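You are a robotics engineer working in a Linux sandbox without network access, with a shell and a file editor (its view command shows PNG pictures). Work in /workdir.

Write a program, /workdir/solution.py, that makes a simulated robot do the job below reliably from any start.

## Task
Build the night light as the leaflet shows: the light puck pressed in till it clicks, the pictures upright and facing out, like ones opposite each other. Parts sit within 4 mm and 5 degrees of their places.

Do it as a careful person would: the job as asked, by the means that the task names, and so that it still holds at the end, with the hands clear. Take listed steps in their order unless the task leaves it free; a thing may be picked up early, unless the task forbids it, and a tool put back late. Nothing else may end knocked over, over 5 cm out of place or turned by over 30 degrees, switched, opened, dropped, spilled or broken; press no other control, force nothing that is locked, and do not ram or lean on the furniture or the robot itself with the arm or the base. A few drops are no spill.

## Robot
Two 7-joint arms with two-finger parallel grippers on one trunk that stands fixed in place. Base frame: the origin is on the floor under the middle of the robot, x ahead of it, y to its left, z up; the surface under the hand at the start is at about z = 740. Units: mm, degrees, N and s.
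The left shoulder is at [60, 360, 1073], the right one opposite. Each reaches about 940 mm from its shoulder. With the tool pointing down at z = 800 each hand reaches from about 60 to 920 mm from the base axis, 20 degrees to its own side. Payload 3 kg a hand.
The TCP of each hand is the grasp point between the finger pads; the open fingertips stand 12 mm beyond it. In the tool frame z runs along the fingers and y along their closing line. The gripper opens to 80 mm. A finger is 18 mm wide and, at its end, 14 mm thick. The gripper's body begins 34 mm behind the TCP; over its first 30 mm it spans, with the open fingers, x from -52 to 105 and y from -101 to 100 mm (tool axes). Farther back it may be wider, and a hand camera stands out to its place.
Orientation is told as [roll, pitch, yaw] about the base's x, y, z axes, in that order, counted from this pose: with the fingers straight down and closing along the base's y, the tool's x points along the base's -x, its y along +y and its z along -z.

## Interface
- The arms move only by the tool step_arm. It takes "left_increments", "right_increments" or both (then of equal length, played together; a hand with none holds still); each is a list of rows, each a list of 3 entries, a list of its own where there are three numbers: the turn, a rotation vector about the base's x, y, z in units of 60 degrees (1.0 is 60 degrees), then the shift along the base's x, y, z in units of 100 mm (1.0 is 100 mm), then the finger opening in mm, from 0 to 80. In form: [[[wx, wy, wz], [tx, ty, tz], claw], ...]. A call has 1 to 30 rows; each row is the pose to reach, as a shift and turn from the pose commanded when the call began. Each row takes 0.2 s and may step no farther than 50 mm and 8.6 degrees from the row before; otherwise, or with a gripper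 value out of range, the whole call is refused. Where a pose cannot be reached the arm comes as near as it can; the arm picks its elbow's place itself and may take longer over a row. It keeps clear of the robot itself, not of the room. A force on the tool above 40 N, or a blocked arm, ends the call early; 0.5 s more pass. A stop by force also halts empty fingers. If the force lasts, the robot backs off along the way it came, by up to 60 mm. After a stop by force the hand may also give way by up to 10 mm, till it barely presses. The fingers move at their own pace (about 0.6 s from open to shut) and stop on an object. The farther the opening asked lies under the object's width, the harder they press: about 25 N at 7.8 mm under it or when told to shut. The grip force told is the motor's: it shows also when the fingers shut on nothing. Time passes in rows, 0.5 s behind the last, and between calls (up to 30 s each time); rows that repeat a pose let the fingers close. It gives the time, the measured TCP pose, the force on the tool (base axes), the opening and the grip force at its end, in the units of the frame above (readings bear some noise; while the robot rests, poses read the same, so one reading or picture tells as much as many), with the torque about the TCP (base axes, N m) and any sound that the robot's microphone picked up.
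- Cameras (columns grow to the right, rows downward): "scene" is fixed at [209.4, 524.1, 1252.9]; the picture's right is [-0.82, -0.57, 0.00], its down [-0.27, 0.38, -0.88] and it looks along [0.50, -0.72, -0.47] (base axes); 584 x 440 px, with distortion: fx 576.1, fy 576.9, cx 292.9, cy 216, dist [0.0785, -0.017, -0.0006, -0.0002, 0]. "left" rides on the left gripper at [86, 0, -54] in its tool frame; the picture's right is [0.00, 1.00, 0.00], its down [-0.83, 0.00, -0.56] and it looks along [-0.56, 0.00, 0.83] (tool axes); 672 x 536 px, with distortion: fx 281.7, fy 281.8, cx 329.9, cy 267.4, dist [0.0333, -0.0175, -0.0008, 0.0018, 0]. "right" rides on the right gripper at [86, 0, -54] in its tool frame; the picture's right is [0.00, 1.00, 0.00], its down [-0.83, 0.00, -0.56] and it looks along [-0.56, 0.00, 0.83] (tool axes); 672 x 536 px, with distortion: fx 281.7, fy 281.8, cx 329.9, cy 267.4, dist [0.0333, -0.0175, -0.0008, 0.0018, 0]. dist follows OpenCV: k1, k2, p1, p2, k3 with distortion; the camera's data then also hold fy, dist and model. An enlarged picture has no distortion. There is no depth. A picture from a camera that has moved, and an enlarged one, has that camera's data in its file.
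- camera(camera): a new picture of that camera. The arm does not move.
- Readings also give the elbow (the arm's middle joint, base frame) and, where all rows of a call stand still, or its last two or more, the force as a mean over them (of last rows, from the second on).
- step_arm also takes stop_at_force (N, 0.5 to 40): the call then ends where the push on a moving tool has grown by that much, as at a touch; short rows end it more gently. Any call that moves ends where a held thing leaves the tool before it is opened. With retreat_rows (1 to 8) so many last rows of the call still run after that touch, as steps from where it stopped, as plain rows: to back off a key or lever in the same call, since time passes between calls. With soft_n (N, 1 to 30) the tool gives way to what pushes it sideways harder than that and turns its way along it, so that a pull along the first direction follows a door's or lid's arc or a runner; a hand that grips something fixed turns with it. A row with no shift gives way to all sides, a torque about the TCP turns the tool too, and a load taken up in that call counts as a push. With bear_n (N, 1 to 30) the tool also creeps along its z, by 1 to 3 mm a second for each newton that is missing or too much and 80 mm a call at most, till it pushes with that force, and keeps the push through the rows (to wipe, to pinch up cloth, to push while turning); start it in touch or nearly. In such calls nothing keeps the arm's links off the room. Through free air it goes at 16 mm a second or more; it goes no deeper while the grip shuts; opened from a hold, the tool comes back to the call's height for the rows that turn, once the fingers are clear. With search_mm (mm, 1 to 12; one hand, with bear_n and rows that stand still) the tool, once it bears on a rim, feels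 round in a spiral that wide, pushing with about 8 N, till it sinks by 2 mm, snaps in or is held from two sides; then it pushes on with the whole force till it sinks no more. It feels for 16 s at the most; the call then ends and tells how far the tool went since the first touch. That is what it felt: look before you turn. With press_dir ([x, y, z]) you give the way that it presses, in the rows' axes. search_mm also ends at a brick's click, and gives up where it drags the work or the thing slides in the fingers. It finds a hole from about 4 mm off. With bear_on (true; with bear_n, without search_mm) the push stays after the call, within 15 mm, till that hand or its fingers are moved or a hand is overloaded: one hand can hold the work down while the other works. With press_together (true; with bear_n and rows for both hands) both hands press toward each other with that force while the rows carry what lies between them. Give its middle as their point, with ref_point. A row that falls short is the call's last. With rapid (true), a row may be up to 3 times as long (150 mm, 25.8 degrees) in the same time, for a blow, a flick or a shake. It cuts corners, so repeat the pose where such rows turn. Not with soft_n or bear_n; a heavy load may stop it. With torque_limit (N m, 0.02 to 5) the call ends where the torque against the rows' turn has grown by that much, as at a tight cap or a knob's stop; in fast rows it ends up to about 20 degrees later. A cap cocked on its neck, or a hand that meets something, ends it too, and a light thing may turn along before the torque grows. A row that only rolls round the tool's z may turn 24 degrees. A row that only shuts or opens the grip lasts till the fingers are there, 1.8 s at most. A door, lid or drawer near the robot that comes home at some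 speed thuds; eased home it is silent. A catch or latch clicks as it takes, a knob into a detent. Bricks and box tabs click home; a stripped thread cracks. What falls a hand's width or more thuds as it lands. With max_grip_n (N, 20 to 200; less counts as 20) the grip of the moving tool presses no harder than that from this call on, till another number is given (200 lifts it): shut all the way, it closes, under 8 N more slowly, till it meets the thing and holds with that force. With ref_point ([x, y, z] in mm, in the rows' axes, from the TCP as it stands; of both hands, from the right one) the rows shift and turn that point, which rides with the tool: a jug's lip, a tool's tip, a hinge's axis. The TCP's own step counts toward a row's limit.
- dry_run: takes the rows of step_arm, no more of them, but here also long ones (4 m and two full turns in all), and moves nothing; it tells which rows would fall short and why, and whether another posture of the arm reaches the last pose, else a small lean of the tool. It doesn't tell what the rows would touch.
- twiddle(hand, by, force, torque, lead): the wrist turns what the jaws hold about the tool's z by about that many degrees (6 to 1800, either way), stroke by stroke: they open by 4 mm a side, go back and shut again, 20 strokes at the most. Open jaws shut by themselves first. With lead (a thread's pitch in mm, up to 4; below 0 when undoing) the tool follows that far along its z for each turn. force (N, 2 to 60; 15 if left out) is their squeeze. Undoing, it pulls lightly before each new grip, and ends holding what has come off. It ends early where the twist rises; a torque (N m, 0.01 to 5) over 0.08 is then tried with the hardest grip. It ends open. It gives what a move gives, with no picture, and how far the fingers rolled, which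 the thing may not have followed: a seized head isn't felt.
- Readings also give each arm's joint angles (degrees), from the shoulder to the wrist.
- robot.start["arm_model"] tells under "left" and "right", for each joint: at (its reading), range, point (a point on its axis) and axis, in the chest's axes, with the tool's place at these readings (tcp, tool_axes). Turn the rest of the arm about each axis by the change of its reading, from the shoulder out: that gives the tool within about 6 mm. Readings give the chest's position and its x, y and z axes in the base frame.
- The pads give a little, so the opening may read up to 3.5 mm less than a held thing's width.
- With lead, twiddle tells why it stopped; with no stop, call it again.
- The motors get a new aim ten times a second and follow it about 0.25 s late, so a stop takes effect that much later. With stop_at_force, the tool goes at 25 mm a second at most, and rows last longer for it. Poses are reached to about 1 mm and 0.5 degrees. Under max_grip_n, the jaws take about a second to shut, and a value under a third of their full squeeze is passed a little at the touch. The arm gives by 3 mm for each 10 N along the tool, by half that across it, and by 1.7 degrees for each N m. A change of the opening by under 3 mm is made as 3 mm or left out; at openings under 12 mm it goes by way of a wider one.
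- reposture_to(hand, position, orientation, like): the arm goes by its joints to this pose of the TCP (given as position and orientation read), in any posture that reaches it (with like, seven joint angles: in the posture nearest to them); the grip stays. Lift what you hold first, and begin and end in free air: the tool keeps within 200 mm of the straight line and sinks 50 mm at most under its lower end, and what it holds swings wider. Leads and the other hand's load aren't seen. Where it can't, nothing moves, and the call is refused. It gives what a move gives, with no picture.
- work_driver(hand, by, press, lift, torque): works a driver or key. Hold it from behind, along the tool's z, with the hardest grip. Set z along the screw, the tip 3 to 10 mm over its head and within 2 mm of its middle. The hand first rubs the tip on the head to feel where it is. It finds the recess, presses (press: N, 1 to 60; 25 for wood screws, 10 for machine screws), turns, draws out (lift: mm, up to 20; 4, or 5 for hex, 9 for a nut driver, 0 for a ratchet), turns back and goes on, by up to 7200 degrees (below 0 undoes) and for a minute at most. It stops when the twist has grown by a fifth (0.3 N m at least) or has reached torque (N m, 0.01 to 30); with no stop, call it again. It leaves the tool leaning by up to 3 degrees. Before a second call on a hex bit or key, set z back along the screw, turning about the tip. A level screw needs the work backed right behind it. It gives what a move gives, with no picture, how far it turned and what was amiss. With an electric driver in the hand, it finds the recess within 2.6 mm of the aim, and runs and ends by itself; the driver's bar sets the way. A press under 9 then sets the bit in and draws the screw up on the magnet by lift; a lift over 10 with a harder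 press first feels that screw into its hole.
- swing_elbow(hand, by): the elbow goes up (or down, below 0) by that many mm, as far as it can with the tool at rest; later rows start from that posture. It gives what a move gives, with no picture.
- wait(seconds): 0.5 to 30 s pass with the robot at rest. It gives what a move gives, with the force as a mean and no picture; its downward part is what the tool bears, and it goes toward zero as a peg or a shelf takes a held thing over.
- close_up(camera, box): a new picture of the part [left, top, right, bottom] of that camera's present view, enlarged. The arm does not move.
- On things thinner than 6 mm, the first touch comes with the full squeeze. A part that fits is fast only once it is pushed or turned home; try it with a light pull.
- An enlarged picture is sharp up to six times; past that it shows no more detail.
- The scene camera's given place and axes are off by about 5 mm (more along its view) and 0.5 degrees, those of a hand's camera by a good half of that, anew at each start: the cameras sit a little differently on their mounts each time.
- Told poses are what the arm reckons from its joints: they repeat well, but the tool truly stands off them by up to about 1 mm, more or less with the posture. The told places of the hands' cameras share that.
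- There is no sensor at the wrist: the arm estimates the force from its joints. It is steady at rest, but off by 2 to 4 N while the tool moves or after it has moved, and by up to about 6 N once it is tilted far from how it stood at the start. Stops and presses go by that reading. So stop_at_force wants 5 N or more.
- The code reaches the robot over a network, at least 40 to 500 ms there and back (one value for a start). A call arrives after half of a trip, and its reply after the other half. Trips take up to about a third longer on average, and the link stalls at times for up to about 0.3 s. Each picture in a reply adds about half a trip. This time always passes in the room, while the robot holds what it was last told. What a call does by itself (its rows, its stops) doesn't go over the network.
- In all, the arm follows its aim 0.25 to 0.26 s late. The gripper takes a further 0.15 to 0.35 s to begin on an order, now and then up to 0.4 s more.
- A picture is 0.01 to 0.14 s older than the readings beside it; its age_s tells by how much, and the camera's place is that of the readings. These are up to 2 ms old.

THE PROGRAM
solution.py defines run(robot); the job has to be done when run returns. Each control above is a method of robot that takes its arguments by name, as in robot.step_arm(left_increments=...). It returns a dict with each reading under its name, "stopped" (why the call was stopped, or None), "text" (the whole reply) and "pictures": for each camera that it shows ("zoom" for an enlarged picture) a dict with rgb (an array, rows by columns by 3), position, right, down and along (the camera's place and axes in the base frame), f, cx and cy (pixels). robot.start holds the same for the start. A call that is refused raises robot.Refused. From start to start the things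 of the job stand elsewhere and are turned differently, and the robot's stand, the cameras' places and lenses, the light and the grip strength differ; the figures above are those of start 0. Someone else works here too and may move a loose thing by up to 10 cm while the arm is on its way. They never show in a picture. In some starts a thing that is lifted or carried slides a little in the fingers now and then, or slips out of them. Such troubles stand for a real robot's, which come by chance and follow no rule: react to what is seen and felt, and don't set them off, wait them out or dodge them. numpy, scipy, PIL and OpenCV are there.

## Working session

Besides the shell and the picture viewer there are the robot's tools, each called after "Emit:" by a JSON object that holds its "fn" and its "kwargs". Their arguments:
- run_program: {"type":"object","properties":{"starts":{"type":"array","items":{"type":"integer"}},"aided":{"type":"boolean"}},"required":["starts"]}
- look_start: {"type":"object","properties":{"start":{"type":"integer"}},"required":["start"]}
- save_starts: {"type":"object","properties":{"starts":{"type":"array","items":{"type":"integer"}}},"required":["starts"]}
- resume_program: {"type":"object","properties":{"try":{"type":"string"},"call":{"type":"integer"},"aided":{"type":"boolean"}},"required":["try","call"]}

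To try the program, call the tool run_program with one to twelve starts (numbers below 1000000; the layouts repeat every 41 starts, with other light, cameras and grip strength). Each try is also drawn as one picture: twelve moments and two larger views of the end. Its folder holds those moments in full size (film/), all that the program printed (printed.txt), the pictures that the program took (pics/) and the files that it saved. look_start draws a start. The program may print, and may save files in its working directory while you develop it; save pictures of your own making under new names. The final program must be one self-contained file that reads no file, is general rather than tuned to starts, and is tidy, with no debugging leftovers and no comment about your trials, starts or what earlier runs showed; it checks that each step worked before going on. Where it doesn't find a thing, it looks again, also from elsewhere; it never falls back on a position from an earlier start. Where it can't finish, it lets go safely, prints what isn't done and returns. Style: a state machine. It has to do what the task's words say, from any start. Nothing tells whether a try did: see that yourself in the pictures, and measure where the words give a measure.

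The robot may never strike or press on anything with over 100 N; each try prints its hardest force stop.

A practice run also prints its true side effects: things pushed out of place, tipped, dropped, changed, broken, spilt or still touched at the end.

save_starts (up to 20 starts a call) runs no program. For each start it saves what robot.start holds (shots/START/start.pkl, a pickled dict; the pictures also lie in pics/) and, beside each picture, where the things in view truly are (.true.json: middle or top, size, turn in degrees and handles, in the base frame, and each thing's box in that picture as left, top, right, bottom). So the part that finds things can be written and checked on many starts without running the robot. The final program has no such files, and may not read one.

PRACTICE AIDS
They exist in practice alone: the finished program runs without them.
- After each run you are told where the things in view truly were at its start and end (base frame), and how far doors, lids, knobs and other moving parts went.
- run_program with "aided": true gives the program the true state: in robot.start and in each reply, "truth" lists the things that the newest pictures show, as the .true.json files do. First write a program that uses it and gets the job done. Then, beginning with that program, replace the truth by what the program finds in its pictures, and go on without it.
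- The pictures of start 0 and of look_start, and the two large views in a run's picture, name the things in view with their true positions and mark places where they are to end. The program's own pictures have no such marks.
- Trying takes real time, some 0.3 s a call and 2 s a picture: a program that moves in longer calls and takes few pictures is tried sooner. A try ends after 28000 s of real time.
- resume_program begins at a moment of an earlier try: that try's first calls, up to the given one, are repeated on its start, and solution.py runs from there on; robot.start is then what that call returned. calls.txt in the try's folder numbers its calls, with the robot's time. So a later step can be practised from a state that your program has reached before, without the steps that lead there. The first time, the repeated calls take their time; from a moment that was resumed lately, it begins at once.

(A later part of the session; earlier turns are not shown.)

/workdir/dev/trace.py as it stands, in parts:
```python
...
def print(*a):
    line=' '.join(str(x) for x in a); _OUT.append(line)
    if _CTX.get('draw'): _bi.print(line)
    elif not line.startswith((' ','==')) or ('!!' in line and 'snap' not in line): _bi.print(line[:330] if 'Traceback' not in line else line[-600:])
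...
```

```bash
cd /workdir && cat src/50_hand.py
```

```text
# ---------------------------------------------------------------------------
# One arm with its gripper and camera
# ---------------------------------------------------------------------------

class Trouble(Exception):
    """A step did not go as it should."""


class Hand:
    ROW_TURN, ROWS_PER_CALL = 7.5, 20
    GIVE = 0.35     # how far the arm yields to a newton
    FLANGE, WRIST_OFFSET, ARM_LENGTH = 207.0, 88.0, 719.0

    def __init__(self, robot, side):
        self.robot, self.side = robot, side
        self.sign = 1 if side == "left" else -1
        self.shoulder = np.array([60.0, 360.0 * self.sign, 1073.0])
        self.rest = tool_pose((420, 400 * self.sign, 1060))
        self.roll_range = robot.start["arm_model"][side]["range"][6]
        self.sounds = ""
        self.read(robot.start)
        self.claw = 80.0
        self.load = None
        picture = robot.start["pictures"][side]
        told = pose(picture["position"])
        axes = np.column_stack([picture[axis] for axis in ("right", "down", "along")])
        told[:3, :3] = Rotation.from_matrix(axes).as_matrix()
        self.mount = inverse(self.tool) @ told
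        self.lens = View(picture, self.mount)
        self.white = None

    def read(self, reply):
        turn = Rotation.from_euler("xyz", reply[self.side + "_orientation"], degrees=True)
        self.tool = pose(reply[self.side + "_position"], turn.as_rotvec(degrees=True)) @ FINGERS_DOWN
        self.aim = self.tool
        self.opening = reply[self.side + "_opening"]
        self.twisted = abs(reply[self.side + "_joint angles"][4]) > 100
        self.sounds += reply.get("heard") or ""

    def shapes(self, tool=None, opening=None):
        tool = self.tool if tool is None else tool
        return [(gripper_shape(round(self.opening if opening is None else opening)), tool), (CAMERA_AND_WRIST, tool)]

    def unwrapped_yaw(self, tool):
        middle = self.sign * np.mean(self.roll_range) + bearing(tool[:3, 3] - self.shoulder)
        return middle + wrap(tool_yaw(tool) - middle)

    def stretch(self, tool):
        """How far the wrist is from the shoulder at this pose."""
        x, y, z = place(inverse(tool), self.shoulder)
        return math.hypot(math.hypot(x, y) - self.WRIST_OFFSET, z + self.FLANGE)

    def reaches(self, tool, spare=10.0):
        """Whether the arm is long enough for the pose, and its last joint turns far enough."""
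        roll = self.sign * (self.unwrapped_yaw(tool) - bearing(tool[:3, 3] - self.shoulder))
        roll_left = min(roll - self.roll_range[0], self.roll_range[1] - roll)
        return self.stretch(tool) < self.ARM_LENGTH - spare and roll_left > 7 + spare / 2

    def works_at(self, tool, spare=2.0):
        """Whether the hand reaches the pose, and can come down to it from above."""
        return self.reaches(tool, spare) and self.reaches(lifted(tool, 120), spare)

    def awkwardness(self, tool, axis=UP):
        """Grows as the fingers leave this axis and as the hand turns from its easiest heading."""
        return 20 * slant_of(tool, axis) + abs(wrap(tool_yaw(tool) - (-20 if self.side == "left" else 60)))

    def aimed(self, point, span, yaw, pitch):
        """The tool pose, turned like this, from which the camera looks at the point from so far away."""
        tool = tool_pose((0, 0, 0), yaw, pitch)
        return shifted(tool, point - place(tool @ self.mount, (0, 0, span)))

    def path(self, goal, pace):
        """Poses on the straight line to the goal, turning the way that the last joint allows."""
        first, last = self.unwrapped_yaw(self.aim), self.unwrapped_yaw(goal)
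        start = self.aim.copy()
        start[:3, :3] = (pose(turn=(0, 0, last - first)) @ self.aim)[:3, :3]
        turning = math.hypot(last - first, angle(start, goal)) + 0.2 * min(abs(last - first), angle(start, goal))
        count = math.ceil(max(distance(start, goal) / pace, turning / self.ROW_TURN, 1))
        poses = []
        for share in np.arange(1, count + 1) / count:
            frame = between(start, goal, share)
            frame[:3, :3] = pose(turn=(0, 0, (first - last) * (1 - share)))[:3, :3] @ frame[:3, :3]
            poses.append(frame)
        return poses

    def rows(self, poses):
        rows = [[(turn_between(self.aim, frame) / 60).tolist(), ((frame - self.aim)[:3, 3] / 100).tolist(), self.claw]
                for frame in poses]
        return {self.side + "_increments": rows}

    def gets_to(self, tool):
        """Whether the joints allow a steeply slanted pose, which only the robot can tell."""
        if slant_of(tool) < 30:
            return True
        poses = self.path(lifted(tool, 120), 40)[::-3][::-1] + [tool]
        return "would fall short" not in self.robot.dry_run(**self.rows(poses))["text"]

    def send(self, poses, **options):
        """Plays the poses in one call; returns whether it ended early."""
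        reply = self.robot.step_arm(**self.rows(poses), **options)
        self.read(reply)
        stopped = bool(reply["stopped"]) or "out of reach" in reply["text"]
        if not stopped and distance(self.tool, poses[-1]) > 2:
            self.aim = poses[-1]
        if self.load is not None and self.opening < self.load - max(1.5, 0.25 * self.load):
            self.load = None
            raise Trouble(f"the {self.side} hand lost its part")
        return stopped

    def try_move(self, goal, pace=40.0, **options):
        """Goes straight to the goal; returns False where something stopped the hand."""
        for _ in range(12):
            poses = self.path(goal, pace)
            if self.send(poses[:self.ROWS_PER_CALL], **options):
                return False
            if len(poses) <= self.ROWS_PER_CALL:
                return True
        return False

    def move(self, goal, pace=40.0):
        if not self.try_move(goal, pace):
            self.send([self.tool] * 4)
            raise Trouble(f"the {self.side} hand was stopped on its way")
        if distance(self.tool, goal) > 15 or angle(self.tool, goal) > 6:
            raise Trouble(f"the {self.side} hand fell short")

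    def cross_to(self, goal):
        """Moves through free air; where turning on the way would overstretch the arm, it turns at the nearer end."""
        if max(map(self.stretch, self.path(goal, 40))) > self.ARM_LENGTH:
            near, far = sorted((self.tool, goal), key=lambda end: math.dist(end[:3, 3], self.shoulder))
            self.move(shifted(far, (near - far)[:3, 3]))
        self.move(goal)

    def unwind(self):
        """Takes an arm whose wrist has turned over back to its rest, by its joints."""
        self.try_move(lifted(self.tool, 60), 20)
        self.read(self.robot.reposture_to(hand=self.side, position=self.rest[:3, 3].tolist(), orientation=[0, 0, 0],
                                          like=list(self.robot.start[self.side + "_joint angles"])))

    def settle(self, goal, pace=40.0):
        """Moves, then takes out what the arm's readings say is left."""
        self.move(goal, pace)
        for _ in range(3):
            if distance(self.tool, goal) < 0.8 and angle(self.tool, goal) < 0.5:
                break
            self.send([goal, goal])

    def feel(self, goal, force, pace):
        """Moves until the push has grown by this force; returns whether it got all the way."""
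        return self.try_move(goal, pace, stop_at_force=force) and distance(self.tool, goal) < self.GIVE * force

    def rise_to(self, height, pace=40.0):
        if self.tool[2, 3] < height - 2:
            self.move(lifted(self.tool, height - self.tool[2, 3]), pace)

    def open(self, claw):
        self.load, self.claw = None, float(claw)
        if abs(self.opening - claw) > 1.5:
            self.send([self.tool] * 3)

    def grip(self, force):
        self.claw = 0.0
        self.send([self.tool] * 5, max_grip_n=force)

    def calibrate(self):
        """Takes the white from the table and the camera's true place from the finger pads that it sees."""
        picture = self.robot.camera(camera=self.side)["pictures"][self.side]
        white = table_white(picture)
        view = View(picture, self.mount, white)
        pads, along_view = finger_pads(self.opening), self.mount.copy()
        frame = search([view], pads, np.eye(4), (7, 7, 12, 0, 0, 0), along_view, steps=21)
        frame, support = refine([view], pads, frame, (5, 5, 5, 0, 0, 1), along_view)
        if support > 0.6:
            self.mount = self.lens.frame = inverse(frame) @ self.mount
            self.white = white

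    def look(self, points=None, others=()):
        """A view from the hand's camera, enlarged to these points if any are given."""
        if points is None:
            picture = self.robot.camera(camera=self.side)["pictures"][self.side]
        else:
            size = np.array(self.lens.rgb.shape[1::-1], float)
            pixels = np.clip(self.lens.project(place(inverse(self.tool), points)), 0, size)
            low, high = pixels.min(axis=0), pixels.max(axis=0)
            half = size / 2 * np.clip(((high - low) / size).max(), 1 / 6, 1)
            middle = np.clip((low + high) / 2, half, size - half)
            window = [int(value) for value in (*(middle - half), *(middle + half))]
            picture = self.robot.close_up(camera=self.side, box=window)["pictures"]["zoom"]
        hands = [(gripper_shape(round(self.opening)), self.tool, 0.4)] + [(*solid, 3.0) for solid in others]
        return View(picture, self.tool @ self.mount, self.white, hands)
```

```bash
cd /workdir && sed -n 1,420p src/60_job.py
```

```text
# ---------------------------------------------------------------------------
# The parts
# ---------------------------------------------------------------------------

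@dataclasses.dataclass(frozen=True)
class Kind:
    shape: Shape
    side: str           # the hand that fits it
    period: int         # turning it by this much about its z changes nothing; 0 for a round part
    grip_yaws: range    # ways to turn the hand for a grip
    grip_height: float  # of the TCP above its foot
    claw: float         # opening on the way to it
    width: float        # opening while it is held
    squeeze: float
    entry: float        # how far above its seat it first meets its mate

    @property
    def overhang(self):
        """How far it reaches above the TCP."""
        return self.shape.corners[:, 2].max() - self.grip_height


PUCK_KIND = Kind(PUCK, "left", 0, range(0, 360, 15), 31.5, 32, 12.5, 40, RECESS_DEPTH)
DIFFUSER_KIND = Kind(DIFFUSER, "left", 0, range(0, 360, 15), 28, 46, 28.5, 25, 16)
POST_KIND = Kind(POST, "left", 90, range(0, 360, 90), 63, 30, 16, 40, TENON_LENGTH)
PANEL_KIND = Kind(PANEL, "right", 360, range(90, 360, 180), 63, 18, 3, 40, POST_LENGTH)
ROOF_KIND = Kind(ROOF, "right", 90, range(0, 360, 90), 45, 40, 20.7, 60, 7)

# How the parts that stand free show on a chart: the height, half sides or radius, and band of their outline.
OUTLINES = {PUCK_KIND: (TRAY_FLOOR + PUCK_TOP, 20, 10),
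            DIFFUSER_KIND: (32, 16, 12),
            ROOF_KIND: (BASE_TOP, (56, 56), 12)}

# Seats, in the frame of the base. The panels go round it, each with its picture outward.
PUCK_SEAT = upright((0, 0, BASE_TOP - RECESS_DEPTH))
DIFFUSER_SEAT = shifted(PUCK_SEAT, (0, 0, PUCK_TOP))
POST_SEATS = [upright((x, y, BASE_TOP)) for x, y in HOLES]
PANEL_SEATS = [upright((0, 0, 0), yaw) @ upright((HOLE_OFFSET, 0, BASE_TOP), 180) for yaw in (0, -90, 180, 90)]
ROOF_SEAT = upright((0, 0, BASE_TOP + POST_LENGTH - ROOF_KIND.entry))

SQUARE_YAWS = np.arange(-45, 45, 2)
HALF_TURN = upright((0, 0, 0), 180)


@dataclasses.dataclass(eq=False)
class Thing:
    name: str
    shape: Shape
    frame: np.ndarray = None


@dataclasses.dataclass(eq=False)
class Part(Thing):
    kind: Kind = None
    tray: Thing = None
    slot: np.ndarray = None     # in the frame of the tray, for a part that stands in a rack
    seat: np.ndarray = None     # in the frame of the base
    colour: str = None
    sought: bool = False        # a hand has gone for it, so it may have left its slot
    fitted: bool = False

    @property
    def unread(self):
        """Whether it is a panel whose picture has not been looked at yet."""
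        return self.kind is PANEL_KIND and self.colour is None

    @property
    def tilted(self):
        return self.frame is not None and self.frame[2, 2] < 0.99

    @property
    def lying(self):
        return self.tilted and self.frame[2, 2] < 0.8

    @property
    def middle(self):
        return place(self.frame, self.shape.middle)

    def seatings(self, hold):
        """The tool poses, in the frame of the base, that put the part in its seat if it is held like this."""
        return [self.seat @ upright((0, 0, 0), yaw) @ inverse(hold) for yaw in range(0, 360, self.kind.period or 15)]


@dataclasses.dataclass(frozen=True)
class Handle:
    """A way to move the base."""
    thing: Thing        # what the fingers touch
    tool: np.ndarray    # the tool's pose, in the frame of the base
    claw: float         # opening on the way to it
    width: float        # opening while it is held; 0 where the fingers only drag it, and so cannot turn it


def outline(shape, frame, margin):
    """Corners of a box round the shape."""
    return place(frame, box(*zip(shape.corners.min(axis=0) - margin, shape.corners.max(axis=0) + margin)))


def gap_between(one, one_frame, other, other_frame):
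    into = inverse(other_frame) @ one_frame
    return min(other.gap(place(into, one.skin)), one.gap(place(inverse(into), other.skin)))


def workable(demands, base, spare):
    return all(any(hand.works_at(base @ tool, spare) for tool in tools) for hand, tools in demands)


def read_panel(view, frame, screens):
    """The colour of a panel, and whether the face that the view shows bears a figure."""
    y, z = np.meshgrid(np.arange(-30.0, 31), np.arange(22.0, 76))
    points = place(frame, np.stack([0 * y, y, z], axis=-1))
    rgb = view.sample(view.project(points))
    seen = view.sees(points.reshape(-1, 3), screens).reshape(y.shape)
    green = cv2.GaussianBlur(rgb[..., 1], (3, 3), 0.7)
    darker = green < 0.8 * ndimage.grey_closing(green, (25, 25))
    return max(("pink", "blue"), key=lambda colour: likeness(colour, rgb)[seen].sum()), darker[seen].mean() > 0.12


# ---------------------------------------------------------------------------
# The job
# ---------------------------------------------------------------------------

class State(enum.Enum):
    SURVEY = enum.auto()
    SEEK = enum.auto()
    MAKE_ROOM = enum.auto()
    NEXT_PART = enum.auto()
    LOCATE = enum.auto()
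    GRASP = enum.auto()
    CARRY = enum.auto()
    ALIGN = enum.auto()
    INSERT = enum.auto()
    PRESS = enum.auto()
    CHECK = enum.auto()
    PUT_BACK = enum.auto()
    GIVE_UP = enum.auto()
    WITHDRAW = enum.auto()
    DONE = enum.auto()


class Job:
    """The left hand fits the puck, the diffuser and the posts; then it watches the right hand fit the rest."""

    VISITS = 8      # to one state for one part, before the job is given up
    HANDLING = (State.GRASP, State.CARRY, State.ALIGN, State.INSERT, State.PRESS, State.CHECK, State.PUT_BACK)

    # Where the left and the right hand look over the table from: x, y and pitch.
    SURVEY_SPOTS = (((660, 130, 15), (660, -230, 15)),
                    ((700, 200, 0), (700, -130, 0)),
                    ((560, 260, 10), (560, -360, 10)))
    # The yaws and pitches from which a hand looks at one spot.
    SIDES = ((70, 0), (-20, 30), (-110, 0), (-20, 0), (25, -5), (-65, -5), (-20, -15))

    def __init__(self, robot):
        self.robot = robot
        self.hands = {side: Hand(robot, side) for side in ("left", "right")}
        self.left, self.right = self.hands.values()
        self.base = Thing("base", BASE)
        beige, green = self.trays = Thing("beige tray", BEIGE_TRAY), Thing("green tray", GREEN_TRAY)
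        stock = [("puck", PUCK_KIND, beige, None, PUCK_SEAT), ("diffuser", DIFFUSER_KIND, beige, None, DIFFUSER_SEAT),
                 *[("post", POST_KIND, beige, *spots) for spots in zip(POST_SLOTS, POST_SEATS)],
                 *[("panel", PANEL_KIND, green, *spots) for spots in zip(PANEL_SLOTS, PANEL_SEATS)],
                 ("roof", ROOF_KIND, green, None, ROOF_SEAT)]
        self.parts = [Part(name, kind.shape, None, kind, *rest) for name, kind, *rest in stock]
        self.table_edge = None
        self.hand, self.part = self.left, self.parts[0]
        self.grasp_pose = None      # of the tool, as it takes the part
        self.origin = None          # of the part, as it was taken
        self.hold = None            # of the part, in the tool frame
        self.seat = None            # of the part, once it is in its place
        self.last_touch = None      # where the part was last in the hand or under it
        self.visits = collections.Counter()

    def run(self):
        """Each state is the method of its name, which returns the next state."""
        after_trouble = {State.GIVE_UP: State.WITHDRAW, State.WITHDRAW: State.DONE}
        state = State.SURVEY
        while state is not State.DONE:
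            self.visits[state, self.part] += 1
            if self.visits[state, self.part] > self.VISITS:
                state = State.GIVE_UP
            try:
                state = getattr(self, state.name.lower())()
            except (Trouble, self.robot.Refused) as trouble:
                print(f"{state.name}: {trouble}")
                if state in self.HANDLING:
                    self.last_touch = self.hand.tool[:3, 3]
                state = after_trouble.get(state, State.SURVEY)
        missing = [part.name for part in self.parts if not part.fitted]
        print("Not fitted: " + ", ".join(missing) if missing else "The night light is built.")

    # What is where

    def other(self, hand):
        return self.right if hand is self.left else self.left

    def things(self, *but):
        return [each for each in (self.base, *self.trays, *self.parts) if each.frame is not None and each not in but]

    def screens(self, *but):
        return [(thing.shape, thing.frame, -0.3) for thing in self.things(*but)]

    def set_base(self, frame):
        """The base is at this pose, and with it all that is fitted to it."""
        self.base.frame = frame
        for part in self.parts:
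            if part.fitted:
                part.frame = frame @ part.seat

    def set_tray(self, tray, frame):
        """The tray is at this pose, and with it the parts that still stand in its rack."""
        tray.frame = frame
        for part in self.parts:
            if part.tray is tray and part.slot is not None and not part.sought:
                part.frame = frame @ part.slot

    def look(self, hand, points=None):
        return hand.look(points, self.other(hand).shapes())

    def fit_base(self, views, span):
        """Finds the base round where it is believed to be; returns the support."""
        frame, support = fit(views, BASE, self.base.frame, (span, span, 0, 0, 0, 2 + span / 4), (2, 2, 0.5, 0, 0, 2),
                             screens=self.screens(self.base))
        if support > 0.6:
            self.set_base(frame)
        return support

    def find_base(self, span):
        if self.fit_base([self.look(self.hand, outline(BASE, self.base.frame, span + 4))], span) <= 0.6:
            raise Trouble("the base is not where it was")

    def take_stock(self, views):
        """Finds the trays, the base and the parts still to come; returns what is missing."""
        for tray, colour, half in zip(self.trays, ("beige", "green"), ((100, 95), (100, 120))):
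            frame, score = Chart(views, TRAY_RIM, colour).best(half, 10, np.arange(-60, 61, 2))
            if score < 0.4:
                return [tray]
            self.set_tray(tray, frame)
        if not self.spot_base(views):
            return [self.base]
        table = Chart(views, 0, "grey").values[:, np.abs(Chart.Y[0] - self.base.frame[1, 3]) < 100].mean(axis=1)
        if self.table_edge is None:
            self.table_edge = Chart.X[np.argmax(ndimage.minimum_filter1d(table, 9, origin=-4) > 0.8), 0]
        held = self.part if self.hand.load else None
        loose = [part for part in self.parts if (part.slot is None or part.sought) and not part.fitted]
        return [part for part in loose if part is not held and not part.tilted and not self.spot(part, views)]

    def spot_base(self, views):
        before, begun = self.base.frame, self.parts[0].fitted
        allowed = Chart.within(before, 130, 130) if begun else True
        frame, score = Chart(views, BASE_TOP, "brown").best(
            (56, 56), 12, SQUARE_YAWS, allowed & ~Chart.within(self.trays[1].frame, 120, 140))
        if not begun:
            self.set_base(frame)
            return score > 0.5
        fits = []
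        for guess in (before, upright(frame[:3, 3], yaw_of(before) + wrap(yaw_of(frame) - yaw_of(before), 90))):
            self.set_base(guess)
            fits.append((self.fit_base(views, 12), self.base.frame))
        support, frame = max(fits, key=lambda found: found[0])
        self.set_base(frame if support > 0.6 and (distance(frame, before) > 4 or angle(frame, before) > 3) else before)
        return support > 0.6

    def spot(self, part, views):
        """Finds a part in its slot or its seat, or standing free in its tray or near where it was last seen."""
        guesses = [self.base.frame @ part.seat] if part.sought else []
        if part.slot is not None:
            guesses.append(part.tray.frame @ part.slot)
        if part.kind in OUTLINES:
            allowed = Chart.within(part.tray.frame, 100, 110)
            if part.frame is not None:
                allowed |= Chart.within(upright(part.frame[:3, 3]), 140, 140)
            if part.kind is ROOF_KIND:
                allowed &= ~Chart.within(self.base.frame, 70, 70)
            height, half, band = OUTLINES[part.kind]
            yaws = SQUARE_YAWS if part.kind.period else (0,)
            frame, score = Chart(views, height, part.shape.colour).best(half, band, yaws, allowed)
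            if score > 0.45:
                guesses.append(lifted(frame, self.floor_at(frame)))
        turn, screens = 3 if part.kind.period else 0, self.screens(part)
        fits = [fit(views, part.shape, guess, (5, 5, 0, 0, 0, turn), (3, 3, 0.2, 0, 0, turn), screens=screens)
                for guess in guesses]
        frame, support = max(fits, key=lambda found: found[1], default=(None, 0.0))
        if support > 0.5:
            part.frame = frame
        return support > 0.5

    def floor_at(self, frame):
        """How far above the table a thing stands at this spot."""
        for each in self.trays:
            if (np.abs(place(inverse(each.frame), frame[:3, 3])) < each.shape.corners.max(axis=0))[:2].all():
                return TRAY_FLOOR
        return 0.0

    def shows(self, part, tool):
        """The share of the part that other things leave in view of the camera, from this tool pose."""
        into = inverse(tool)
        screens = [(shape, into @ frame, margin) for shape, frame, margin in self.screens(part)]
        return self.hand.lens.sees(place(into @ part.frame, part.shape.skin), screens).mean()

    def sight(self, part, spans):
        """Looks closely for the part round where it is believed to stand; returns its pose and the view."""
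        turn = 3 if part.kind.period or part.lying else 0
        level, best = inverse(part.frame) @ upright(part.frame[:3, 3]), (0.0, None, None)
        for span in spans:
            if best[0] < 0.8:
                view = self.look(self.hand, outline(part.shape, part.frame, span + 3))
                frame, support = fit([view], part.shape, part.frame, (span, span, 0, 0, 0, turn),
                                     (3, 3, 0.2, 0, 0, turn), level, self.screens(part))
                best = max(best, (support, frame, view), key=lambda found: found[0])
        if best[0] < 0.55:
            raise Trouble(f"the {part.name} is not where it was")
        return best[1:]

    def find_standing(self, part):
        """Finds the part closely, from above its grip if it shows from there; a panel aslant, to see its face."""
        hand, grip = self.hand, self.choose_grip(part)
        above = lifted(grip, part.kind.overhang + 52)
        if part.kind is PANEL_KIND:
            above = tool_pose(above[:3, 3], tool_yaw(grip) - wrap(tool_yaw(grip)) / 2)
        while self.clearance(hand.shapes(above)) < 10:
            above = lifted(above, 10)
        spots = [above] + [hand.aimed(part.middle, 230, yaw, 0) for yaw in (0, 45, -45, 90, -90)]
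        spots = [spot for spot in spots if hand.reaches(spot, 2) and self.shows(part, spot) > 0.4] or [above]
        self.travel(hand, spots[(self.visits[State.LOCATE, part] - 1) % len(spots)])
        frame, view = self.sight(part, (10, 24))
        if part.slot is not None and distance(frame, part.tray.frame @ part.slot) < 12:
            self.set_tray(part.tray, shifted(part.tray.frame, (*(frame - part.tray.frame @ part.slot)[:2, 3], 0)))
        return frame, view

    def look_round(self, point, span, points=None):
        """Views of a spot on the table from several sides."""
        hand, target, views = self.hand, np.array([*point[:2], TABLE_Z + 30]), []
        spots = [hand.aimed(target, span, yaw * hand.sign, pitch) for yaw, pitch in self.SIDES]
        for spot in sorted([spot for spot in spots if hand.reaches(spot, 2)][:4], key=hand.unwrapped_yaw):
            self.travel(hand, spot)
            views.append(self.look(hand, points))
        if not views:
            raise Trouble(f"the {hand.side} hand cannot look there")
        return views

    def guess_attitude(self, part, views):
        """The likeliest pose of a part that may lie anyhow round where it was last touched."""
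        others = self.screens(part, *self.trays, *([] if part.kind is ROOF_KIND else [self.base]))
        twins = [screen for screen in others if screen[0].colour == part.shape.colour]
        cloud = Cloud(views, self.last_touch, part.shape.colour, twins, others)
        found = [cloud.best(part.shape, radius) for radius in (30, 100, 210)]
        guesses = [frame for frame, score in found if score > 0.08]
        return clearly_best([refine(views, part.shape, frame, (5, 5, 5, 8, 8, 8), pose(part.shape.middle),
                                    self.screens(part), (3, 2, 1.4, 1, 1)) for frame in [part.frame] + guesses])[0]

    def size_up(self, part, guess):
        """Looks closely, from several sides, at a part that may lie anyhow; returns its pose and a view."""
        shape, pivot, screens, fits = part.shape, pose(part.shape.middle), self.screens(part), []
        views = self.look_round(place(guess, shape.middle), 260, outline(shape, guess, 20))
        for flip, spin in itertools.product((0, 180), set(part.kind.period * np.arange(4) / 4)):
            way = guess @ pivot @ pose(turn=(flip, 0, 0)) @ upright((0, 0, 0), spin) @ inverse(pivot)
            way = search(views, shape, way, (5, 5, 16, 0, 0, 0), pivot, screens)
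            fits.append(refine(views, shape, way, (3, 3, 3, 4, 4, 8), pivot, screens, (1.4, 1, 0.7, 0.7, 0.5)))
        frame, support = max(fits, key=lambda found: found[1] - angle(found[0], part.frame) / 6000)
        if support < 0.7:
            raise Trouble(f"the {part.name} was not made out")
        return frame, views[0]

    def sort_panel(self, panel, view):
        """Reads which way the panel faces, and gives it the seat opposite its like or beside the first panel."""
        colour, figure = read_panel(view, panel.frame, self.screens(panel))
        colours = [each.colour for each in self.parts if each.colour] + [colour]
        if colours.count(colour) > 2:
            raise Trouble("the panel's colour was not made out")
        if figure != (place(inverse(panel.frame), view.frame[:3, 3])[0] < 0):
            panel.frame, panel.slot = panel.frame @ HALF_TURN, panel.slot @ HALF_TURN
        panel.colour, panel.seat = colour, PANEL_SEATS[(colour != colours[0]) + 2 * (colours.count(colour) - 1)]

    def view_seat(self):
        """The seat's pose and views of the part, taken from the same spot so that the arm's own errors cancel."""
        part = self.part
        if self.hand is self.left:
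            self.find_base(5)
            return self.base.frame @ part.seat, [self.look(self.hand, outline(part.shape, part.frame, 5))]
        seat = self.base.frame @ part.seat
        posts, frame = (GATE, seat) if part.kind is PANEL_KIND else (CORNER_POSTS, lifted(self.base.frame, BASE_TOP))
        points = np.vstack([outline(posts, frame, 6), outline(part.shape, part.frame, 6)])
        own, watching = self.look(self.right, points), self.look(self.left, points)
        screens = self.screens(*[each for each in self.parts if each.kind is POST_KIND])
        seen, support = frame, 1.0
        if part.kind is PANEL_KIND:
            seen, support = fit([own], posts, frame, (4, 4, 0, 0, 0, 2), (2, 2, 0.5, 0, 0, 2), screens=screens)
        watched, second = fit([watching], posts, seen, (5, 5, 3, 0, 0, 0), (2, 2, 2, 0, 0, 0.3), screens=screens)
        if min(support, second) < 0.55:
            raise Trouble("the posts are not where they were")
        watching.frame = seen @ inverse(watched) @ watching.frame
        return seen @ inverse(frame) @ seat, [own, watching]

    def measure(self):
        """Finds the seat, and how the part lies in the fingers."""
        part, hand = self.part, self.hand
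        part.frame = hand.tool @ self.hold
        seat, views = self.view_seat()
        doubt, slide = (3, 1, 3, 0.5, 3, 2 if part.kind.period else 0), part.kind.overhang / 2 + 5

        def fit_held(slip, spans):
            guess = hand.tool @ slip @ self.hold
            return fit(views, part.shape, guess, spans, doubt, inverse(self.hold), self.screens(part))

        found = clearly_best([fit_held(pose(), (4, 0, 4, 0, 4, 0)),
                              fit_held(pose((0, 0, slide)), (8, 0, slide + 3, 0, 0, 0))])
        for turn in [(0, 0, 0)] + [turn for by in (7, -7, 14, -14) for turn in ((0, by, 0), (0, 0, by))]:
            if found[1] < 0.78:
                found = clearly_best([found, fit_held(pose((0, 0, slide), turn), (12, 0, slide + 3, 0, 4, 0))])
        if found[1] < 0.55:
            raise Trouble(f"the {part.name} was not made out in the fingers")
        part.frame, self.hold = found[0], inverse(hand.tool) @ found[0]
        turn = wrap(yaw_of(part.frame) - yaw_of(seat))
        self.seat = seat @ upright((0, 0, 0), turn - wrap(turn, part.kind.period) if part.kind.period else turn)

    # Planning

    def clearance(self, solids, *but):
        """The least gap between these (shape, frame) pairs and the table or anything on it."""
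        least = 30.0
```

```bash
cd /workdir && sed -n 420,820p src/60_job.py
```

```text
        least = 30.0
        for shape, frame in solids:
            least = min(least, place(frame, shape.corners)[:, 2].min() - TABLE_Z + 5)
            for thing in self.things(*but):
                if distance(frame, thing.frame) < 300:
                    least = min(least, gap_between(shape, frame, thing.shape, thing.frame))
        return least

    def roomiest(self, options, part):
        """The first of the tool poses that leaves the hand room on its way down, else the one with the most, else None.

        A tight pose is better than one with more slant.
        """
        hand, opening, best, most = self.hand, part.kind.claw, None, 1.0
        for tool in options:
            if most > 2.5 and slant_of(tool) > slant_of(best) + 5:
                break
            solids = [solid for rise in (0, 25, 50) for solid in hand.shapes(lifted(tool, rise), opening)]
            room = self.clearance(solids, part)
            if room > most and hand.gets_to(tool):
                best, most = tool, room
            if most > 5:
                break
        return best

    def grips(self, part, hand, pitches=(0, -14, 14, -26, 26), drops=(0,), rises=(0,)):
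        """Tool poses within the hand's reach that grip the part; the handiest first.

        Drops move the grip toward the part's foot, rises away from the table.
        """
        kind, tools = part.kind, []
        for pitch, rise, drop, yaw in itertools.product(pitches, rises, drops, kind.grip_yaws):
            tool = part.frame @ tool_pose((0, 0, kind.grip_height + min(abs(pitch), 26) / 14 - drop), yaw, pitch)
            sunk = TABLE_Z + self.floor_at(tool) + 3 - place(tool, finger_pads(kind.claw).corners)[:, 2].min()
            if slant_of(tool) < 50 and abs(tool[2, 1]) < 0.2:
                tools.append(lifted(tool, max(sunk, rise)))
        return sorted(filter(hand.works_at, tools), key=lambda tool: hand.awkwardness(tool, part.frame[:3, 2]))

    def placing(self, part, hold):
        """The handiest tool pose that puts the part, held like this, in its seat; None if there is none."""
        tools = filter(self.hand.works_at, [self.base.frame @ tool for tool in part.seatings(hold)])
        return self.roomiest(sorted(tools, key=self.hand.awkwardness), part)

    def fitting_grip(self, part):
        """The handiest grip with which the part can be fitted; None if there is none."""
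        grips = self.grips(part, self.hand, (-14, -26, -45, -55)) if part.lying else self.grips(part, self.hand)
        useful = (grip for grip in grips if self.placing(part, inverse(grip) @ part.frame) is not None)
        return self.roomiest(useful, part)

    def choose_grip(self, part):
        """A grip for fitting the part or, if it lies badly, for moving it."""
        grip = self.fitting_grip(part)
        if grip is None and part.lying:
            grips = self.grips(part, self.hand, (90, -90, 70, -70, 110, -110, 135, -135),
                               part.kind.grip_height * np.array([0.3, 0, 0.6]), (0, 6, 11))
            grip = self.roomiest(sorted(grips, key=self.hand.awkwardness), part)
        if grip is None:
            raise Trouble(f"the {self.hand.side} hand has no way to get at the {part.name}")
        return grip

    def resting_place(self):
        """Where to lay down a part that was found lying, so that it can be taken again with a grip for fitting it."""
        part, axis = self.part, self.origin[:3, 2]
        middle = place(self.origin, part.shape.middle)
        level = turned(self.origin, middle, math.degrees(math.asin(axis[2])) * unit(np.cross(UP, axis)))
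        thickness = middle[2] - place(level, part.shape.corners)[:, 2].min()
        for x, y, turn in itertools.product((-28, -50, -68), (0, 35, -35), range(0, 360, 30)):
            spot = place(part.tray.frame, (x, y, TRAY_FLOOR + thickness))
            part.frame = shifted(turned(level, middle, (0, 0, turn)), spot - middle)
            tool = part.frame @ inverse(self.hold)
            room = self.clearance([(part.shape, part.frame), *self.hand.shapes(tool, part.kind.claw)], part)
            if room > 4 and self.hand.works_at(tool) and self.hand.gets_to(tool):
                grip = self.fitting_grip(part)
                if grip is not None and self.hand.reaches(grip, 50):
                    return part.frame
        return self.origin

    def demands(self):
        """For each square part to come: a hand, and tool poses on the base of which it has to reach one.

        The part is to be gripped as straight as it can be. A panel not yet read may face either way and need any seat.
        """
        cases = [part for part in self.parts if part.kind.period and not (part.fitted or part.unread or part.tilted)]
        cases += [dataclasses.replace(part, frame=part.frame @ upright((0, 0, 0), turn), seat=seat)
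                  for part in self.parts if part.unread for turn in (0, 180) for seat in PANEL_SEATS]
        found = []
        for part in cases:
            hand = self.hands[part.kind.side]
            grips = self.grips(part, hand)
            axis = part.frame[:3, 2]
            straight = [grip for grip in grips if slant_of(grip, axis) < slant_of(grips[0], axis) + 1]
            sure = [grip for grip in straight if hand.works_at(grip, 10)]
            holds = [inverse(grip) @ part.frame for grip in sure or straight]
            found.append((hand, [tool for hold in holds for tool in part.seatings(hold)]))
        return found

    def handles(self, hand):
        """Ways to move the base, the best first.

        The bare base is pinched between its recess and a side, or else dragged with shut fingers in the recess.
        """
        if self.parts[0].fitted:
            return [Handle(part, inverse(self.base.frame) @ grip, part.kind.width + 15, part.kind.width)
                    for part in self.parts[::-1] if part.fitted for grip in self.grips(part, hand)]
        slants = (0, 28.5), (25, 31), (-15, 30), (38, 31)
        pinches = [Handle(self.base, upright((0, 0, 0), side) @ tool_pose((0, 37, height), flip, pitch), 50, 35)
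                   for pitch, height in slants for side in range(0, 360, 90) for flip in (0, 180)]
        return pinches + [Handle(self.base, tool_pose((0, 0, height), yaw, pitch), 0, 0)
                          for pitch, height in slants for yaw in range(0, 360, 30)]

    def plan_slide(self, demands):
        """The nearest free spot for the base at which both hands can work all round it, with a hand and a handle.

        Where no single slide gets there, the spot is just nearer to the robot.
        """
        start, usable = self.base.frame, []
        lamp = [self.base, *[part for part in self.parts if part.fitted]]
        for hand in sorted(self.hands.values(), key=lambda each: -each.sign * start[1, 3]):
            for handle in self.handles(hand):
                leeway = self.clearance(hand.shapes(start @ handle.tool, handle.claw), handle.thing)
                if leeway > 4 and hand.works_at(start @ handle.tool, 5):
                    usable.append((hand, handle, min(10, leeway - 1)))
        moves = sorted(itertools.product(range(-300, 21, 10), range(-150, 151, 10), range(-36, 37, 6)),
                       key=lambda move: math.hypot(move[0], move[1]) + 1.5 * abs(move[2]))
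        aims = [(move, demands, margin) for margin in (16, 6) for move in moves]
        aims += [(move, [], 10) for move in moves if move[0] <= -100]

        def room(frame):
            return min(gap_between(BASE, frame, thing.shape, thing.frame) for thing in self.things(*lamp))

        at_start = room(start)
        for (x, y, turn), needs, margin in aims:
            spot = shifted(start, (x, y, 0)) @ upright((0, 0, 0), turn)
            on_table = place(spot, BASE.corners)[:, 0].min() > self.table_edge + 30
            if not (on_table and workable(needs, spot, margin) and room(spot) > margin):
                continue
            way = [between(start, spot, share) for share in np.linspace(0, 1, 6)]
            if any(room(frame) < min(margin / 2, at_start - 1) for frame in way):
                continue
            for hand, handle, leeway in usable:
                if (handle.width or not turn) and hand.reaches(spot @ handle.tool) and all(
                        self.clearance(hand.shapes(frame @ handle.tool, handle.claw), *lamp) > leeway for frame in way):
                    return spot, hand, handle
        raise Trouble("there is no spot for the base that both hands reach")

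    # Getting about

    def cruise_height(self, hand, *tools):
        """The height of the TCP at which the hand and its load pass over everything."""
        carried = (self.part,) if hand.load else ()
        tops = [place(thing.frame, thing.shape.corners)[:, 2].max() for thing in self.things(*carried)]
        corners = np.vstack([shape.corners for shape, _ in hand.shapes()]
                            + [place(self.hold, part.shape.corners) for part in carried])
        hanging = -min((corners @ tool[2, :3]).min() for tool in tools)
        return max(tops, default=TABLE_Z + 150) + 18 + sum(part.kind.overhang for part in carried) + hanging

    def travel(self, hand, goal):
        height = max(self.cruise_height(hand, hand.tool, goal), min(hand.tool[2, 3], goal[2, 3]))
        hand.rise_to(height)
        if hand.twisted and not hand.load:
            hand.unwind()
        hand.cross_to(lifted(goal, max(height - goal[2, 3], 0)))
        if goal[2, 3] < height:
            hand.move(goal)

    def park(self, hand):
        if distance(hand.tool, hand.rest) > 20:
            self.travel(hand, hand.rest)

    def watch(self):
        """The left hand goes to watch the lamp across its corner; for a second attempt it leaves more room."""
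        side = np.clip(135 + wrap(yaw_of(self.base.frame), 90), 105, 165)
        span = 340 + 40 * min(self.visits[State.CARRY, self.part], 2)
        spot = self.left.aimed(place(self.base.frame, (0, 0, 115)), span, side - 180, -33)
        if distance(self.left.tool, spot) > 20:
            self.travel(self.left, spot)

    def step_away(self):
        self.hand.move(lifted(self.hand.tool, self.part.kind.overhang + 18), 10)
        self.hand.open(80)
        self.hand.move(lifted(self.hand.tool, 35))

    def back_off(self, hand):
        """Lifts the hand clear; an empty hand first lets go of anything that it may touch."""
        if not hand.load:
            hand.open(min(80, hand.opening + 8))
        hand.rise_to(TABLE_Z + 200, 20)
        if not hand.load:
            hand.open(80)

    # States

    def survey(self):
        """Looks over the table from above, from more and more spots until everything is found."""
        part, hands, views, missing = self.part, (self.hand, self.other(self.hand)), [], self.trays
        self.back_off(self.hand)
        for count in range(len(self.SURVEY_SPOTS)):
            spots = self.SURVEY_SPOTS[(self.visits[State.SURVEY, part] - 1 + count) % len(self.SURVEY_SPOTS)]
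            for hand in hands:
                x, y, pitch = spots[hand is self.right]
                self.travel(hand, tool_pose((x, y, 1070), 0, pitch))
                if hand.white is None:
                    hand.calibrate()
            if self.left.white is not None and self.right.white is not None:
                views += [self.look(hand) for hand in hands]
                if self.hand.load:
                    part.frame = self.hand.tool @ self.hold
                    for view in views[-2:]:
                        view.hands.append((part.shape, part.frame, 5.0))
                missing = self.take_stock(views)
                if not missing:
                    break
        astray = part.sought and not part.fitted and not self.hand.load
        if any(thing is not part or not astray for thing in missing):
            raise Trouble("not found: " + ", ".join(thing.name for thing in missing))
        return State.SEEK if astray and (missing or part.tilted or part.slot is not None) else State.MAKE_ROOM

    def seek(self):
        """Looks from several sides for a part that may have fallen over: first widely, then closely."""
        self.park(self.other(self.hand))
        guess = self.guess_attitude(self.part, self.look_round(self.last_touch, 290))
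        self.part.frame, _ = self.size_up(self.part, guess)
        return State.MAKE_ROOM

    def make_room(self):
        """Slides the base, as little as will do, to where both hands can work all round it."""
        if self.hand.load:
            return State.NEXT_PART if self.visits[State.CARRY, self.part] % 3 else State.PUT_BACK
        demands = self.demands()
        if workable(demands, self.base.frame, 8 if self.visits[State.MAKE_ROOM, self.parts[0]] == 1 else 2):
            return State.NEXT_PART
        spot, self.hand, handle = self.plan_slide(demands)
        hand = self.hand
        self.park(self.other(hand))
        hand.open(80)
        self.travel(hand, lifted(self.base.frame @ handle.tool, 100))
        self.find_base(10)
        hand.open(handle.claw)
        tool = upright((*self.base.frame[:2, 3], TABLE_Z), yaw_of(self.base.frame)) @ handle.tool
        hand.settle(lifted(tool, 22))
        self.find_base(2)
        if hand.feel(tool, 8, 2):
            hand.grip(25)
            if abs(hand.opening - handle.width) < 3:
                hand.feel(spot @ handle.tool, 15, 5)
                moved = hand.tool @ inverse(handle.tool)
                self.set_base(upright((*moved[:2, 3], TABLE_Z), yaw_of(moved)))
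            hand.open(handle.claw)
        hand.move(lifted(hand.tool, 100))
        hand.open(80)
        self.find_base(22)
        return State.MAKE_ROOM

    def next_part(self):
        """Chooses the next part by the leaflet; one that has fallen over or is hemmed in comes after its like."""
        waiting = [part for part in self.parts if not part.fitted]
        if not waiting:
            return State.WITHDRAW
        like = [part for part in waiting if part.kind is waiting[0].kind]
        self.hand = self.hands[like[0].kind.side]
        if like[0].kind is POST_KIND:
            for post in like:
                post.seat = POST_SEATS[-len(like)]
        if not self.hand.load:
            self.part = next((part for part in like if not part.lying and self.fitting_grip(part) is not None), like[0])
        if self.hand is self.left:
            self.park(self.right)
        else:
            self.watch()
        return State.CARRY if self.hand.load else State.LOCATE

    def locate(self):
        """Finds the part closely, reads it if it is a panel, and chooses a grip."""
        part = self.part
        part.sought, self.last_touch = True, part.middle
        self.hand.open(80)
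        part.frame, view = self.size_up(part, part.frame) if part.tilted else self.find_standing(part)
        if part.unread:
            self.sort_panel(part, view)
        self.grasp_pose = self.choose_grip(part)
        return State.GRASP

    def grasp(self):
        """Looks once more just above the part, comes down by feel, and checks the width of what the fingers hold."""
        part, hand, kind = self.part, self.hand, self.part.kind
        hand.open(kind.claw)
        if angle(hand.tool, self.grasp_pose) > 8 or distance(hand.tool, self.grasp_pose) > kind.overhang + 70:
            self.travel(hand, lifted(self.grasp_pose, kind.overhang + 52))
        hand.move(lifted(self.grasp_pose, kind.overhang + 38))
        hand.settle(lifted(self.grasp_pose, kind.overhang + 18))
        seen = self.sight(part, (2,))[0] if self.shows(part, hand.tool) > 0.4 else part.frame
        if distance(seen, part.frame) > (8 if kind is PANEL_KIND else 4) or not hand.feel(self.grasp_pose, 8, 4):
            raise Trouble(f"the {part.name} is not between the fingers")
        hand.settle(self.grasp_pose)
        hand.grip(kind.squeeze)
        if abs(hand.opening - kind.width) > 2.2:
            raise Trouble(f"the fingers did not close on the {part.name}")
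        hand.load, hand.sounds = hand.opening, ""
        self.origin, self.hold = part.frame, inverse(self.grasp_pose) @ part.frame
        hand.move(lifted(self.grasp_pose, 24), 8)
        return State.CARRY

    def carry(self):
        """Brings the part over its seat, if it can be fitted as it is held."""
        kind, tool = self.part.kind, self.placing(self.part, self.hold)
        if tool is None:
            return State.PUT_BACK
        self.travel(self.hand, lifted(tool, kind.entry + kind.overhang + 18))
        return State.ALIGN

    def align(self):
        """Brings the part just above its seat, until the pictures confirm that it is there."""
        part, hover = self.part, self.part.kind.entry + 5
        for _ in range(5):
            self.measure()
            self.hand.settle(lifted(self.seat, hover) @ inverse(self.hold), 8)
            if distance(part.frame, lifted(self.seat, hover)) < 1.5:
                return State.INSERT
        raise Trouble(f"the {part.name} would not line up")

    def insert(self):
        """Lowers the part by feel, and lets go only once it has reached the depth of its seat."""
        part, hand = self.part, self.hand
        tool = self.seat @ inverse(self.hold)
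        entered = hand.feel(lifted(tool, max(part.kind.entry - 5, 1)), 8, 1.5)
        if entered and part.kind.entry > 10:
            entered = hand.feel(lifted(tool, 3), 10, 4)
        if entered:
            hand.feel(lifted(tool, -4), 8, 1.0)
        if hand.tool[2, 3] - tool[2, 3] > (4.5 if part.kind is PUCK_KIND else 2.5):
            hand.move(lifted(tool, part.kind.entry + 8), 8)
            return State.ALIGN
        hand.open(part.kind.width + 8)
        part.frame = self.seat
        return State.PRESS if part.kind is PUCK_KIND else State.CHECK

    def press(self):
        """Presses on the puck with a fingertip on each side of its light, harder and harder until it clicks."""
        hand = self.hand
        tool = tool_pose(place(self.seat, (0, 0, PUCK_TOP + 12)), tool_yaw(hand.tool))
        hand.move(lifted(hand.tool, 8), 8)
        hand.settle(lifted(tool, 5))
        for depth in range(3, 40, 3):
            if "snap" in hand.sounds or not hand.try_move(lifted(tool, -depth), 1.5):
                break
        self.part.fitted = "snap" in hand.sounds
        hand.move(lifted(tool, 5), 8)
        if not self.part.fitted:
            raise Trouble("the puck did not click")
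        self.step_away()
        return State.NEXT_PART

    def check(self):
        """Looks whether the part sits in its seat; if it stands off, it is taken again."""
        part = self.part
        self.step_away()
        if self.hand is self.right:
            self.find_base(4)
        seat, views = self.view_seat()
        sideways, turn = (0 if part.kind is PANEL_KIND else 1), (2 if part.kind.period else 0)
        doubt, screens = (2, 2 * sideways, 2, 1, 1, turn), self.screens(part)
        seated = refine(views, part.shape, seat, doubt, screens=screens)
        proud = fit(views, part.shape, lifted(seat, 6), (3, 3 * sideways, 9, 0, 0, 0), doubt, screens=screens)
        frame, support = clearly_best([seated, proud])
        if support < 0.55 or distance(frame, seat) > 3.5 or angle(frame, seat) > 4:
            raise Trouble(f"the {part.name} does not sit in its seat")
        part.fitted, part.frame = True, seat
        return State.NEXT_PART

    def put_back(self):
        """Lowers the held part by feel to where it was taken from or, if it was lying, to a handier place."""
        if self.origin[2, 2] < 0.8:
            self.origin = self.resting_place()
        tool = self.origin @ inverse(self.hold)
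        self.travel(self.hand, lifted(tool, 24))
        self.hand.feel(lifted(tool, -2), 8, 1.5)
        self.hand.open(self.part.kind.width + 8)
        self.part.frame, self.last_touch = self.origin, tool[:3, 3]
        return State.SURVEY

    def give_up(self):
        """Sets down whatever is held."""
        if self.hand.load:
            self.put_back()
        return State.WITHDRAW

    def withdraw(self):
        """Takes both hands clear."""
        for hand in (self.hand, self.other(self.hand)):
            self.back_off(hand)
            self.park(hand)
        return State.DONE


def run(robot):
    Job(robot).run()
```

```bash
cd /workdir && python3 -c "
import cv2,glob,numpy as np
d='runs/035_start105/pics/'
fs=['000_scene','000_left','000_right','005_left','006_right','011_right','031_right','051_right','076_right']
ims=[cv2.resize(cv2.imread(d+f+'.png'),(504,402)) for f in fs]
cv2.imwrite('/tmp/m.png',np.vstack([np.hstack(ims[i:i+3]) for i in (0,3,6)]))
for f in sorted(glob.glob(d+'*.png')):
    im=cv2.imread(f); print(f[-13:], im.mean(axis=(0,1)).round(), (im.min(axis=2)>=250).mean().round(2))
" | head -60; cat runs/035_start105/pics/000_right.json
```

```text
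/000_left.png [137. 152. 162.] 0.03
000_right.png [224. 237. 245.] 0.66
000_scene.png [107. 133. 153.] 0.04
/002_left.png [128. 143. 153.] 0.0
004_right.png [241. 247. 247.] 0.82
/005_left.png [125. 140. 151.] 0.0
006_right.png [241. 246. 247.] 0.82
/010_left.png [140. 157. 172.] 0.09
011_right.png [238. 247. 246.] 0.78
/015_left.png [119. 138. 159.] 0.01
016_right.png [229. 238. 241.] 0.68
/020_left.png [133. 150. 164.] 0.03
021_right.png [238. 248. 246.] 0.79
/025_left.png [120. 138. 159.] 0.01
026_right.png [226. 236. 239.] 0.66
/030_left.png [142. 158. 170.] 0.05
031_right.png [240. 246. 246.] 0.81
/035_left.png [117. 136. 156.] 0.01
036_right.png [226. 236. 240.] 0.67
/040_left.png [132. 147. 158.] 0.0
041_right.png [240. 246. 246.] 0.81
/045_left.png [124. 141. 156.] 0.0
046_right.png [239. 248. 247.] 0.79
/050_left.png [137. 152. 163.] 0.03
051_right.png [238. 245. 245.] 0.8
/055_left.png [135. 152. 166.] 0.05
056_right.png [237. 247. 245.] 0.78
/060_left.png [121. 140. 160.] 0.01
061_right.png [224. 234. 238.] 0.66
/065_left.png [126. 144. 158.] 0.0
066_right.png [238. 247. 246.] 0.78
/070_left.png [107. 124. 144.] 0.0
071_right.png [227. 236. 240.] 0.67
/075_left.png [129. 144. 156.] 0.0
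076_right.png [241. 246. 246.] 0.82
/080_left.png [125. 144. 165.] 0.03
081_right.png [228. 237. 240.] 0.67
/085_left.png [136. 152. 163.] 0.03
086_right.png [241. 246. 247.] 0.82
/090_left.png [139. 156. 171.] 0.09
091_right.png [238. 247. 246.] 0.78
/095_left.png [138. 153. 164.] 0.04
096_right.png [241. 246. 246.] 0.82
/099_left.png [136. 153. 167.] 0.06
100_right.png [239. 248. 247.] 0.79
/104_left.png [129. 149. 171.] 0.05
105_right.png [224. 234. 238.] 0.66
/109_left.png [128. 146. 160.] 0.0
110_right.png [237. 247. 246.] 0.78
/114_left.png [127. 146. 168.] 0.04
115_right.png [228. 237. 241.] 0.68
/118_left.png [135. 150. 161.] 0.01
119_right.png [242. 247. 247.] 0.83
{"position": [394.1, -219.4, 1112.8], "right": [-0.0009, 1.0, 0.0005], "down": [0.8264, 0.0005, 0.5631], "along": [0.5631, 0.001, -0.8264], "f": 281.7, "cx": 329.9, "cy": 267.4, "fy": 281.8, "dist": [0.0333, -0.0175, -0.0008, 0.0018, 0], "model": "radial", "age_s": 0.018}
```

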